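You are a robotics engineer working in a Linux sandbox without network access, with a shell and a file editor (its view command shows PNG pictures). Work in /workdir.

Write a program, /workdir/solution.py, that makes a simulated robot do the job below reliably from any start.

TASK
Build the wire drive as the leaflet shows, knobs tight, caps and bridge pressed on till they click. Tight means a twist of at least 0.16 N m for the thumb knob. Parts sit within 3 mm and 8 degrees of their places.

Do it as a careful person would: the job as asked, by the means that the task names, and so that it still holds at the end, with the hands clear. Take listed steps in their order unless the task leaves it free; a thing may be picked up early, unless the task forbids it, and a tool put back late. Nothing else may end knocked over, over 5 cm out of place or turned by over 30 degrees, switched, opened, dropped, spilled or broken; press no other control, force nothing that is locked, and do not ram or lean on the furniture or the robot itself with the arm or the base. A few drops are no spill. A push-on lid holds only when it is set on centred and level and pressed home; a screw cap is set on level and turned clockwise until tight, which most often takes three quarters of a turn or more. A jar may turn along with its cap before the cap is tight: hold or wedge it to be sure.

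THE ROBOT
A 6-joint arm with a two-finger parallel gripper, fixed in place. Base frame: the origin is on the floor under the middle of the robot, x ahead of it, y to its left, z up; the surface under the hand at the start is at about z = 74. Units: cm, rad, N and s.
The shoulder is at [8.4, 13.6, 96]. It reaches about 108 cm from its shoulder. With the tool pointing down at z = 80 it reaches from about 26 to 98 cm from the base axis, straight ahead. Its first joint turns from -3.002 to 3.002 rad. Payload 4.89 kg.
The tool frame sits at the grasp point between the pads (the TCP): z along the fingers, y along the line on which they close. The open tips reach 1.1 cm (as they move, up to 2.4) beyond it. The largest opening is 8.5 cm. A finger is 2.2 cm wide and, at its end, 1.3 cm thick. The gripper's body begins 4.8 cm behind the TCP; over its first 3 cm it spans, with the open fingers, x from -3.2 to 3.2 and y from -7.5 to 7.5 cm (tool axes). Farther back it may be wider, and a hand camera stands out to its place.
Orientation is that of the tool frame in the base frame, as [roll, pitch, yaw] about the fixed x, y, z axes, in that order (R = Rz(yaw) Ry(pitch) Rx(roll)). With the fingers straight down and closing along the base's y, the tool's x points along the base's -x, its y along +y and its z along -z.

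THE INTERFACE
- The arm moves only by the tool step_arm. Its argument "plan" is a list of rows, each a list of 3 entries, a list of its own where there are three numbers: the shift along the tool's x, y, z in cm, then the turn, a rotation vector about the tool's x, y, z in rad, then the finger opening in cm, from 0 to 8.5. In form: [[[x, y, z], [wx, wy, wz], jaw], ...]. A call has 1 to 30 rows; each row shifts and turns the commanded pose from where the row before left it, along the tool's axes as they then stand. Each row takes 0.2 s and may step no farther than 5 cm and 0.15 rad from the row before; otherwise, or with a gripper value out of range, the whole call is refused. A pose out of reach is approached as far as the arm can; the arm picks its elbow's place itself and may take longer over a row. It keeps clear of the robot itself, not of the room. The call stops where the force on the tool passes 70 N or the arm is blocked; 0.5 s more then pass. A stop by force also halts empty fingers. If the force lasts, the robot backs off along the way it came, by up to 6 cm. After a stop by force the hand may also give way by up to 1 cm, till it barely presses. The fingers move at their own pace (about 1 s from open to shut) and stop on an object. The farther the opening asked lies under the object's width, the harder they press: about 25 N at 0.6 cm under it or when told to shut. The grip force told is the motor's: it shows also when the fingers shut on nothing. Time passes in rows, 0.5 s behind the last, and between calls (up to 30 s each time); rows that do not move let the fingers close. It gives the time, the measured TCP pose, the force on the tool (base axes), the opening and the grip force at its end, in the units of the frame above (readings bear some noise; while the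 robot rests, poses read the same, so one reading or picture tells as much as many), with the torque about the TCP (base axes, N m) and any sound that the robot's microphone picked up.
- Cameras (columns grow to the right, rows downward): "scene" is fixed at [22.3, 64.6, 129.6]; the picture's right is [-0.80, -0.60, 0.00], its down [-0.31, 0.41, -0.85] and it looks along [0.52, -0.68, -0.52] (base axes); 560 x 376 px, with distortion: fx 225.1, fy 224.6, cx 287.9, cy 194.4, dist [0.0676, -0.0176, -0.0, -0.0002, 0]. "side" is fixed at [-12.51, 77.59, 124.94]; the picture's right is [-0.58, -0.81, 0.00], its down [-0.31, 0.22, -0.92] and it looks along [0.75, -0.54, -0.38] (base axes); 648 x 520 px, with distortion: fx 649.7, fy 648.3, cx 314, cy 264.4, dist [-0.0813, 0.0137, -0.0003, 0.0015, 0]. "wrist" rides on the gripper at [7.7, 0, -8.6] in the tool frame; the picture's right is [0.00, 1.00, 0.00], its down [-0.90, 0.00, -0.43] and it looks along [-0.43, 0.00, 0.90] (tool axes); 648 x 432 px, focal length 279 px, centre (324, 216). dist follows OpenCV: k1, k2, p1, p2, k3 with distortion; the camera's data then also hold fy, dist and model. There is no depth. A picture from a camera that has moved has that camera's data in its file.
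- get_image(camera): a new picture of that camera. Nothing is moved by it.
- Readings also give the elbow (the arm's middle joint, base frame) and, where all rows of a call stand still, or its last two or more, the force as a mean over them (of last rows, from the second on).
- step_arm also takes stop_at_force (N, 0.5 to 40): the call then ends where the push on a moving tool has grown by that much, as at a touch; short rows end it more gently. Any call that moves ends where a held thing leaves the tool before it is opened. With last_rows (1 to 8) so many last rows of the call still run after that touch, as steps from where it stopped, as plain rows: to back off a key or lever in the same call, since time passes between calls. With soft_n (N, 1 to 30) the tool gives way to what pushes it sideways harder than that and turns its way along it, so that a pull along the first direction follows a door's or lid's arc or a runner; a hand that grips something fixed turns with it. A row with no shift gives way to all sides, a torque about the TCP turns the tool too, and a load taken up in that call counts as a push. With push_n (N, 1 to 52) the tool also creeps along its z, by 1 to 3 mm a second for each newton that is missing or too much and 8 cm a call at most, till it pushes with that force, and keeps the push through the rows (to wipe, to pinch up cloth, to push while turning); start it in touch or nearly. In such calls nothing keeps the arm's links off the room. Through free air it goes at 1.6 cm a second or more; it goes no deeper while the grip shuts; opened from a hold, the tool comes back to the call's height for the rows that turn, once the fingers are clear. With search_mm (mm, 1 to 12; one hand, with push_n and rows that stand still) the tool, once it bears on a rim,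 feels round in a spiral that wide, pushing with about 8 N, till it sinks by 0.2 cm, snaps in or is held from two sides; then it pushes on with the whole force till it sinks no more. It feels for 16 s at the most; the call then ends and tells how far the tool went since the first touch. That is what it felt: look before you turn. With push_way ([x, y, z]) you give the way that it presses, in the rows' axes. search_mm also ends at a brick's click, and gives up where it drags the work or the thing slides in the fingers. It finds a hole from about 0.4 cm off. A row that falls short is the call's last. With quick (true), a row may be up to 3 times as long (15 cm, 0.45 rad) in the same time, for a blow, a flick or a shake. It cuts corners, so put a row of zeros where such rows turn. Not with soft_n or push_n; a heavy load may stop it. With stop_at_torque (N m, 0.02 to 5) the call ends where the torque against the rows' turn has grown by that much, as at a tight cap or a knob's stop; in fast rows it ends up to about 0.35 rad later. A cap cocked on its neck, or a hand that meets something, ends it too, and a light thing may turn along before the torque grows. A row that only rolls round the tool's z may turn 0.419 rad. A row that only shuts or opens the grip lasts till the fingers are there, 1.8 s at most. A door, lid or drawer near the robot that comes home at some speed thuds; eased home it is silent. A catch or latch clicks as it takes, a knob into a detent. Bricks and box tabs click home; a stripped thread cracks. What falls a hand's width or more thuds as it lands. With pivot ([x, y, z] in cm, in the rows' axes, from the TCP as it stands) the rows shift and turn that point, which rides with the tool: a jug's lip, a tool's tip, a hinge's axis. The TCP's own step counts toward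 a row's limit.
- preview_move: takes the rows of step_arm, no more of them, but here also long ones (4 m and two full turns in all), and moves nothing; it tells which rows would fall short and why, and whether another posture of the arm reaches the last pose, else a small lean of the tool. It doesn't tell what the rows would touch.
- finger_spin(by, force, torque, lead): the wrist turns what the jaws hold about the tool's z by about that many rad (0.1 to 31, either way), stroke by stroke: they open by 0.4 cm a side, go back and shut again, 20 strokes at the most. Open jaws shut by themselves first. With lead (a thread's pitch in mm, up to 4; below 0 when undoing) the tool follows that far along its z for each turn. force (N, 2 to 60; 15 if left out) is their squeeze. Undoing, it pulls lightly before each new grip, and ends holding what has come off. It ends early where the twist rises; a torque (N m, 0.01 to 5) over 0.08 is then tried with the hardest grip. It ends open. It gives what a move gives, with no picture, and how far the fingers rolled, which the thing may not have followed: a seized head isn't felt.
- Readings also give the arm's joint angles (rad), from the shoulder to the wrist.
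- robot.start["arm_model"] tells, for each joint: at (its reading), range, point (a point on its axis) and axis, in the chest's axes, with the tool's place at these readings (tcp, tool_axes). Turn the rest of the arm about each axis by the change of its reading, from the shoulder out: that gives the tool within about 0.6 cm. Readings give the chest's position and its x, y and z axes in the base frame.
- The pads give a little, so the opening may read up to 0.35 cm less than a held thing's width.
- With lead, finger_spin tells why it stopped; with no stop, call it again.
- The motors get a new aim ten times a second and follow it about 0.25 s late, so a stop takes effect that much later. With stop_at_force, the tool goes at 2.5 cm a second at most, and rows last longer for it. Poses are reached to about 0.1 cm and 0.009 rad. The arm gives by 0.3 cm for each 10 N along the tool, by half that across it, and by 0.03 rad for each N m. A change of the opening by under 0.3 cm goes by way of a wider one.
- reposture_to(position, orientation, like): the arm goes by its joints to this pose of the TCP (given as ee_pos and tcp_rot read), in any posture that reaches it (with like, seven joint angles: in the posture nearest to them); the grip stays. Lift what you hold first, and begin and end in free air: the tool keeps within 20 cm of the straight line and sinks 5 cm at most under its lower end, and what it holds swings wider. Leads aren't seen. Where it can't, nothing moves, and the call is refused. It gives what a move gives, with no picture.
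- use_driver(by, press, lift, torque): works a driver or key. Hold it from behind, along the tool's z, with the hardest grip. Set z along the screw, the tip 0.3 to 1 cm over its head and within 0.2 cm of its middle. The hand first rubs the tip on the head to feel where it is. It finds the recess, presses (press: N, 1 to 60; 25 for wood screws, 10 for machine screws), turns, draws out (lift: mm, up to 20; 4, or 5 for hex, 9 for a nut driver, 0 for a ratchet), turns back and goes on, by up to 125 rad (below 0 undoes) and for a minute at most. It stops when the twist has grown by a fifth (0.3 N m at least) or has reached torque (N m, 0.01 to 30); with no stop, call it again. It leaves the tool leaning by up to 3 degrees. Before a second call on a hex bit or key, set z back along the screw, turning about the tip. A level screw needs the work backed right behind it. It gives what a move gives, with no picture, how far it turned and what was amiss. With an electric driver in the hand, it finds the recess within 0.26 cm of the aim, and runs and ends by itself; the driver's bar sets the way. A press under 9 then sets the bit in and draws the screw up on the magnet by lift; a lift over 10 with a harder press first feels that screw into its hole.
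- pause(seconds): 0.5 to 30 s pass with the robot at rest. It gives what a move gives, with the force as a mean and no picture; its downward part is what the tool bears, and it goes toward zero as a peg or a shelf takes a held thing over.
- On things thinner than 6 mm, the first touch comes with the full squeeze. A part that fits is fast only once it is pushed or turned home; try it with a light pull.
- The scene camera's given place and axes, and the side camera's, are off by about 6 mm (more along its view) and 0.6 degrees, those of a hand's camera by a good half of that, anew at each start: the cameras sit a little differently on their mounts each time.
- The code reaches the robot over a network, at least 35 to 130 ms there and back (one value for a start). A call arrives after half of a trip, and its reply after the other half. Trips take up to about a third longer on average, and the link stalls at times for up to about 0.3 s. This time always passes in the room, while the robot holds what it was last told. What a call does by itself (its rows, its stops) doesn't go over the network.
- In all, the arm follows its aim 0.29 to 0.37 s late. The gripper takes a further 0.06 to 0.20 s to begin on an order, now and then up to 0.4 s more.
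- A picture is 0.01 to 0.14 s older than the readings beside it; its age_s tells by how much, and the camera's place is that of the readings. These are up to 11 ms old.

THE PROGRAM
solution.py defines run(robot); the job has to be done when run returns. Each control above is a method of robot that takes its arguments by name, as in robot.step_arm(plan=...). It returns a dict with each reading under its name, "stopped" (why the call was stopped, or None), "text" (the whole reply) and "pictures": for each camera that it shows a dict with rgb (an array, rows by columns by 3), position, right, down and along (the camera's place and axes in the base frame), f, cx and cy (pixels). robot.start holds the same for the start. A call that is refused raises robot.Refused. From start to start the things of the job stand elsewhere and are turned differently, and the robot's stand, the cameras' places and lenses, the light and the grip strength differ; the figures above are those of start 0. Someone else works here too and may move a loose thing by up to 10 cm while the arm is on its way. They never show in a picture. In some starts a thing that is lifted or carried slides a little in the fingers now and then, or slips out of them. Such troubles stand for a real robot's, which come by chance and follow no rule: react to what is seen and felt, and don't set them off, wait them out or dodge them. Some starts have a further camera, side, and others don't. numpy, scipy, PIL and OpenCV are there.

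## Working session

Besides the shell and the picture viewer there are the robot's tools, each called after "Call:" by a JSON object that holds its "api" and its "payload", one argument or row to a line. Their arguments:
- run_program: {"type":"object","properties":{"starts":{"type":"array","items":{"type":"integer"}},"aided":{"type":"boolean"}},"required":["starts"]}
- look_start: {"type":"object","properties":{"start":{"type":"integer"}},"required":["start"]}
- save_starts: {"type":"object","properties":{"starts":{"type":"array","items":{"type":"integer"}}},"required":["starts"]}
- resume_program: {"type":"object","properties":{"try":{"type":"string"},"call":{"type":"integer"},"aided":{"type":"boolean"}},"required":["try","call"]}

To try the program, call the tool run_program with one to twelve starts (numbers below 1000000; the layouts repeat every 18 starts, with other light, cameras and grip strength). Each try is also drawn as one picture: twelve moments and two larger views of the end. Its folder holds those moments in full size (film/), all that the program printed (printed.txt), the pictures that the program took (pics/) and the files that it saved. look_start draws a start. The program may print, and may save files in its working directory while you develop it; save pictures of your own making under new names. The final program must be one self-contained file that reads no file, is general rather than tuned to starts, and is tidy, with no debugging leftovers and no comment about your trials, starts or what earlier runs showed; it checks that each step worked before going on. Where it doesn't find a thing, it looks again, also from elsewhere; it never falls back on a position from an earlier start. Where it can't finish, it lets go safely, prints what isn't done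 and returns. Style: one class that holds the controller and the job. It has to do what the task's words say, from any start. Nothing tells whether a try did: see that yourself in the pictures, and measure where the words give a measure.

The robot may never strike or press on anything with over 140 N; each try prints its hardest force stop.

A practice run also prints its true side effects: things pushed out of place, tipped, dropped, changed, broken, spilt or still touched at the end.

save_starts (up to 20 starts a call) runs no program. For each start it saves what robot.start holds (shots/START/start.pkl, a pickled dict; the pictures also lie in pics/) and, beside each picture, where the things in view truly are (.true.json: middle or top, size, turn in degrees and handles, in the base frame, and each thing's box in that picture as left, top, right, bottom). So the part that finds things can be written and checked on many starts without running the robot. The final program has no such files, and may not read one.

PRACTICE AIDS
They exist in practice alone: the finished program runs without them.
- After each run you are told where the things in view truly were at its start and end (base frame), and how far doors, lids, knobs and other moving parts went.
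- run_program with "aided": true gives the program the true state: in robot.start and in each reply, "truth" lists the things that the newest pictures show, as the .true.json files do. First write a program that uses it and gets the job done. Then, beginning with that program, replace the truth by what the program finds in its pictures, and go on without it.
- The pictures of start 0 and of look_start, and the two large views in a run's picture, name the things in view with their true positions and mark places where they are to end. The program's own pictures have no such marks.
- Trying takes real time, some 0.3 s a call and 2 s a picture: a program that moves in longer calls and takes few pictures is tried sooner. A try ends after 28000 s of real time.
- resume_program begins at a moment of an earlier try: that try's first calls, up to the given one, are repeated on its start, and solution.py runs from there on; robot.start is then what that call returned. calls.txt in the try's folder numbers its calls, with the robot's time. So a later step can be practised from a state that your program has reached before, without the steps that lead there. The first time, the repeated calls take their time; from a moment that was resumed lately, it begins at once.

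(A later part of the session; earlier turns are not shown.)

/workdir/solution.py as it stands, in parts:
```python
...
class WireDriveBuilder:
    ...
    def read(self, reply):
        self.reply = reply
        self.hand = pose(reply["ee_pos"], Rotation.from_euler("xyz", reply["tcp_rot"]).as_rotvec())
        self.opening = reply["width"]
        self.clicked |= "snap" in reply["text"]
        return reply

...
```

```bash
cd /workdir && md5sum solution.py runs/043_start22*/solution.py | awk '{print $1}' | sort | uniq -c && python3 - <<'E'
import glob, cv2, numpy as np
ims=[]
for d in sorted(glob.glob('runs/043_start*')):
    im=cv2.imread(sorted(glob.glob(d+'/pics/*_wrist.png'))[-1])[:300,200:]
    im=(255*(im/255.)**0.7).astype(np.uint8)
    cv2.putText(im,d[-3:],(5,22),0,0.8,(0,255,0),2); ims.append(im)
while len(ims)%4: ims.append(np.zeros_like(ims[0]))
cv2.imwrite('/tmp/ends.png',np.vstack([np.hstack(ims[i:i+4]) for i in range(0,len(ims),4)]))
E
cat runs/043_start*/printed.txt | sort | uniq -c; tail -8 solution.py; grep -n "#" solution.py | grep -v -- "-----"
```

```text
     11 bef31be7af76db1c0c9cfed57faf05a9
     10 The wire drive is built.
      1 the drive roll slipped out of the fingers
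      1 the drive roll was not between the fingers
      1 the drive roll was not where the fingers came down
      1 the left red arm slipped out of the fingers
      1 the pressure roll slipped out of the fingers
      1 the tensioner slipped out of the fingers
                self.attempt(self.recover, seat)
        self.attempt(self.move, raised(self.over(self.aim), 6))
        left = [seat.kind.name for seat in self.open_seats()]
        print("Not mounted: " + ", ".join(left) if left else "The wire drive is built.")


def run(robot):
    WireDriveBuilder(robot).build()
953:CRUISE = 9.0  # height of travel over the bench
954:CLOSE = 28.0  # a picture from this near is good enough to grasp by
955:STAND_OFF = 6.0  # how far short of a part the hand stops to look
956:KNOB_TWIST = 0.22  # N m
957:KNOB_RUN = 28.0  # rad; a knob that comes tight sooner may be cocked
```

View /tmp/ends.png

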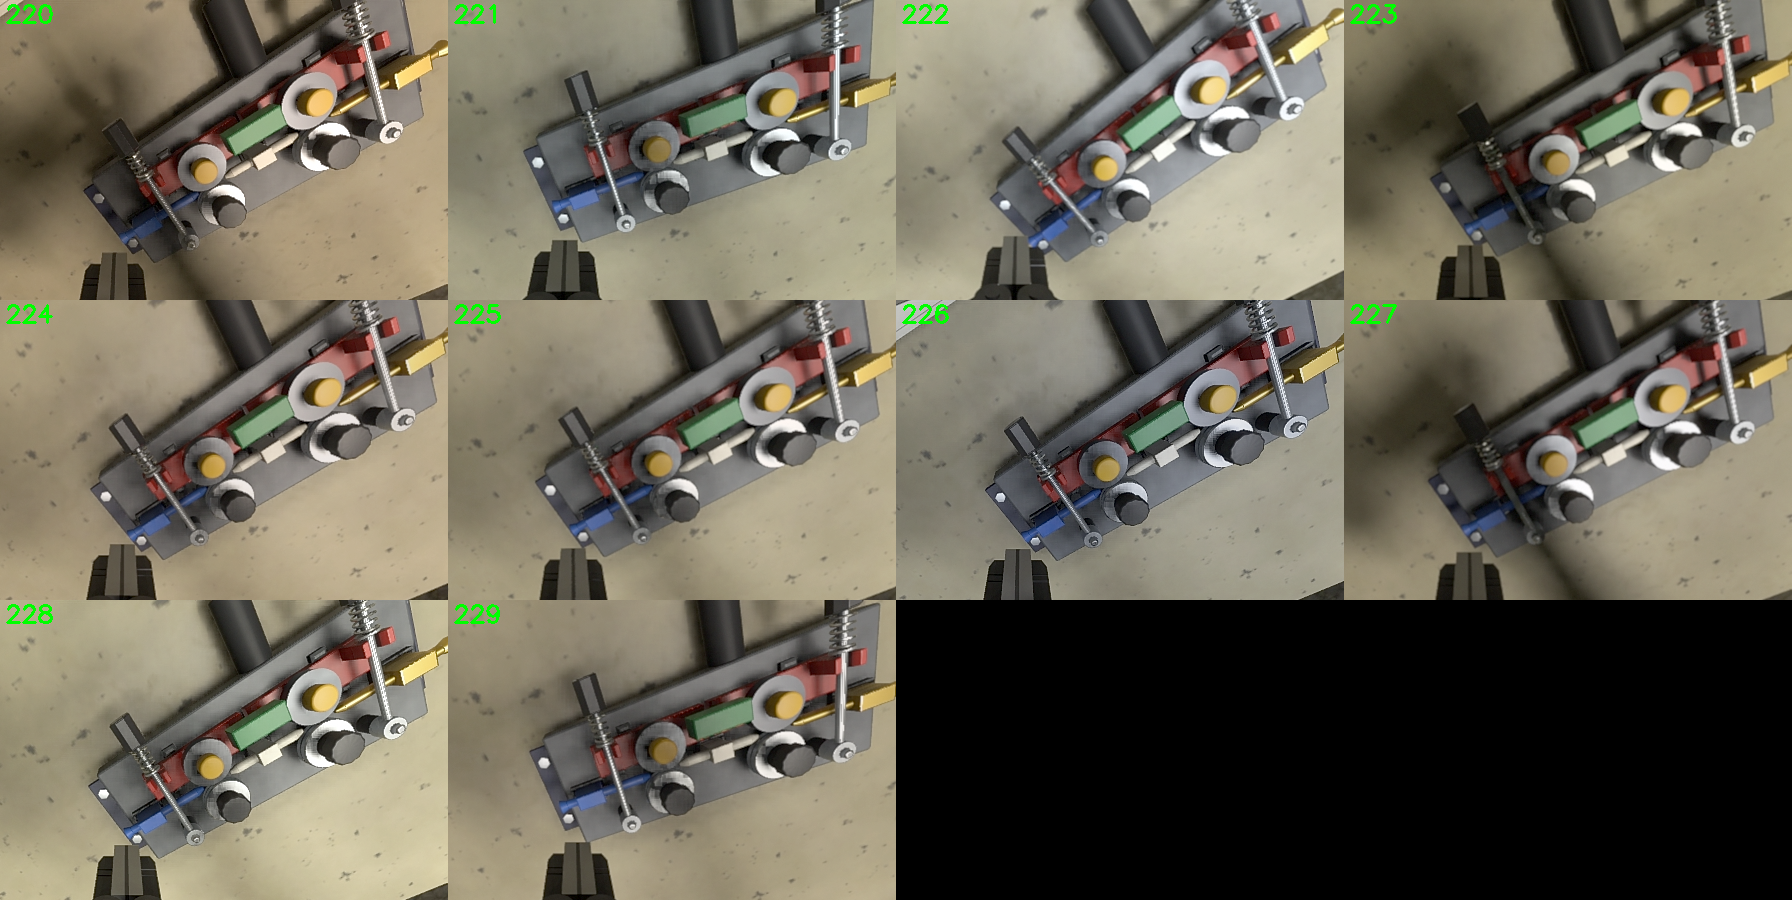

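```bash
cd /workdir; md5sum solution.py /tmp/solution_043.py; python3 -c "import ast;ast.parse(open('solution.py').read());print('parses')"; grep -nE "open\(|pickle|np\.load|imread|truth|imwrite" solution.py; wc -l solution.py
```

```text
bef31be7af76db1c0c9cfed57faf05a9  solution.py
bef31be7af76db1c0c9cfed57faf05a9  /tmp/solution_043.py
parses
1848 solution.py
```

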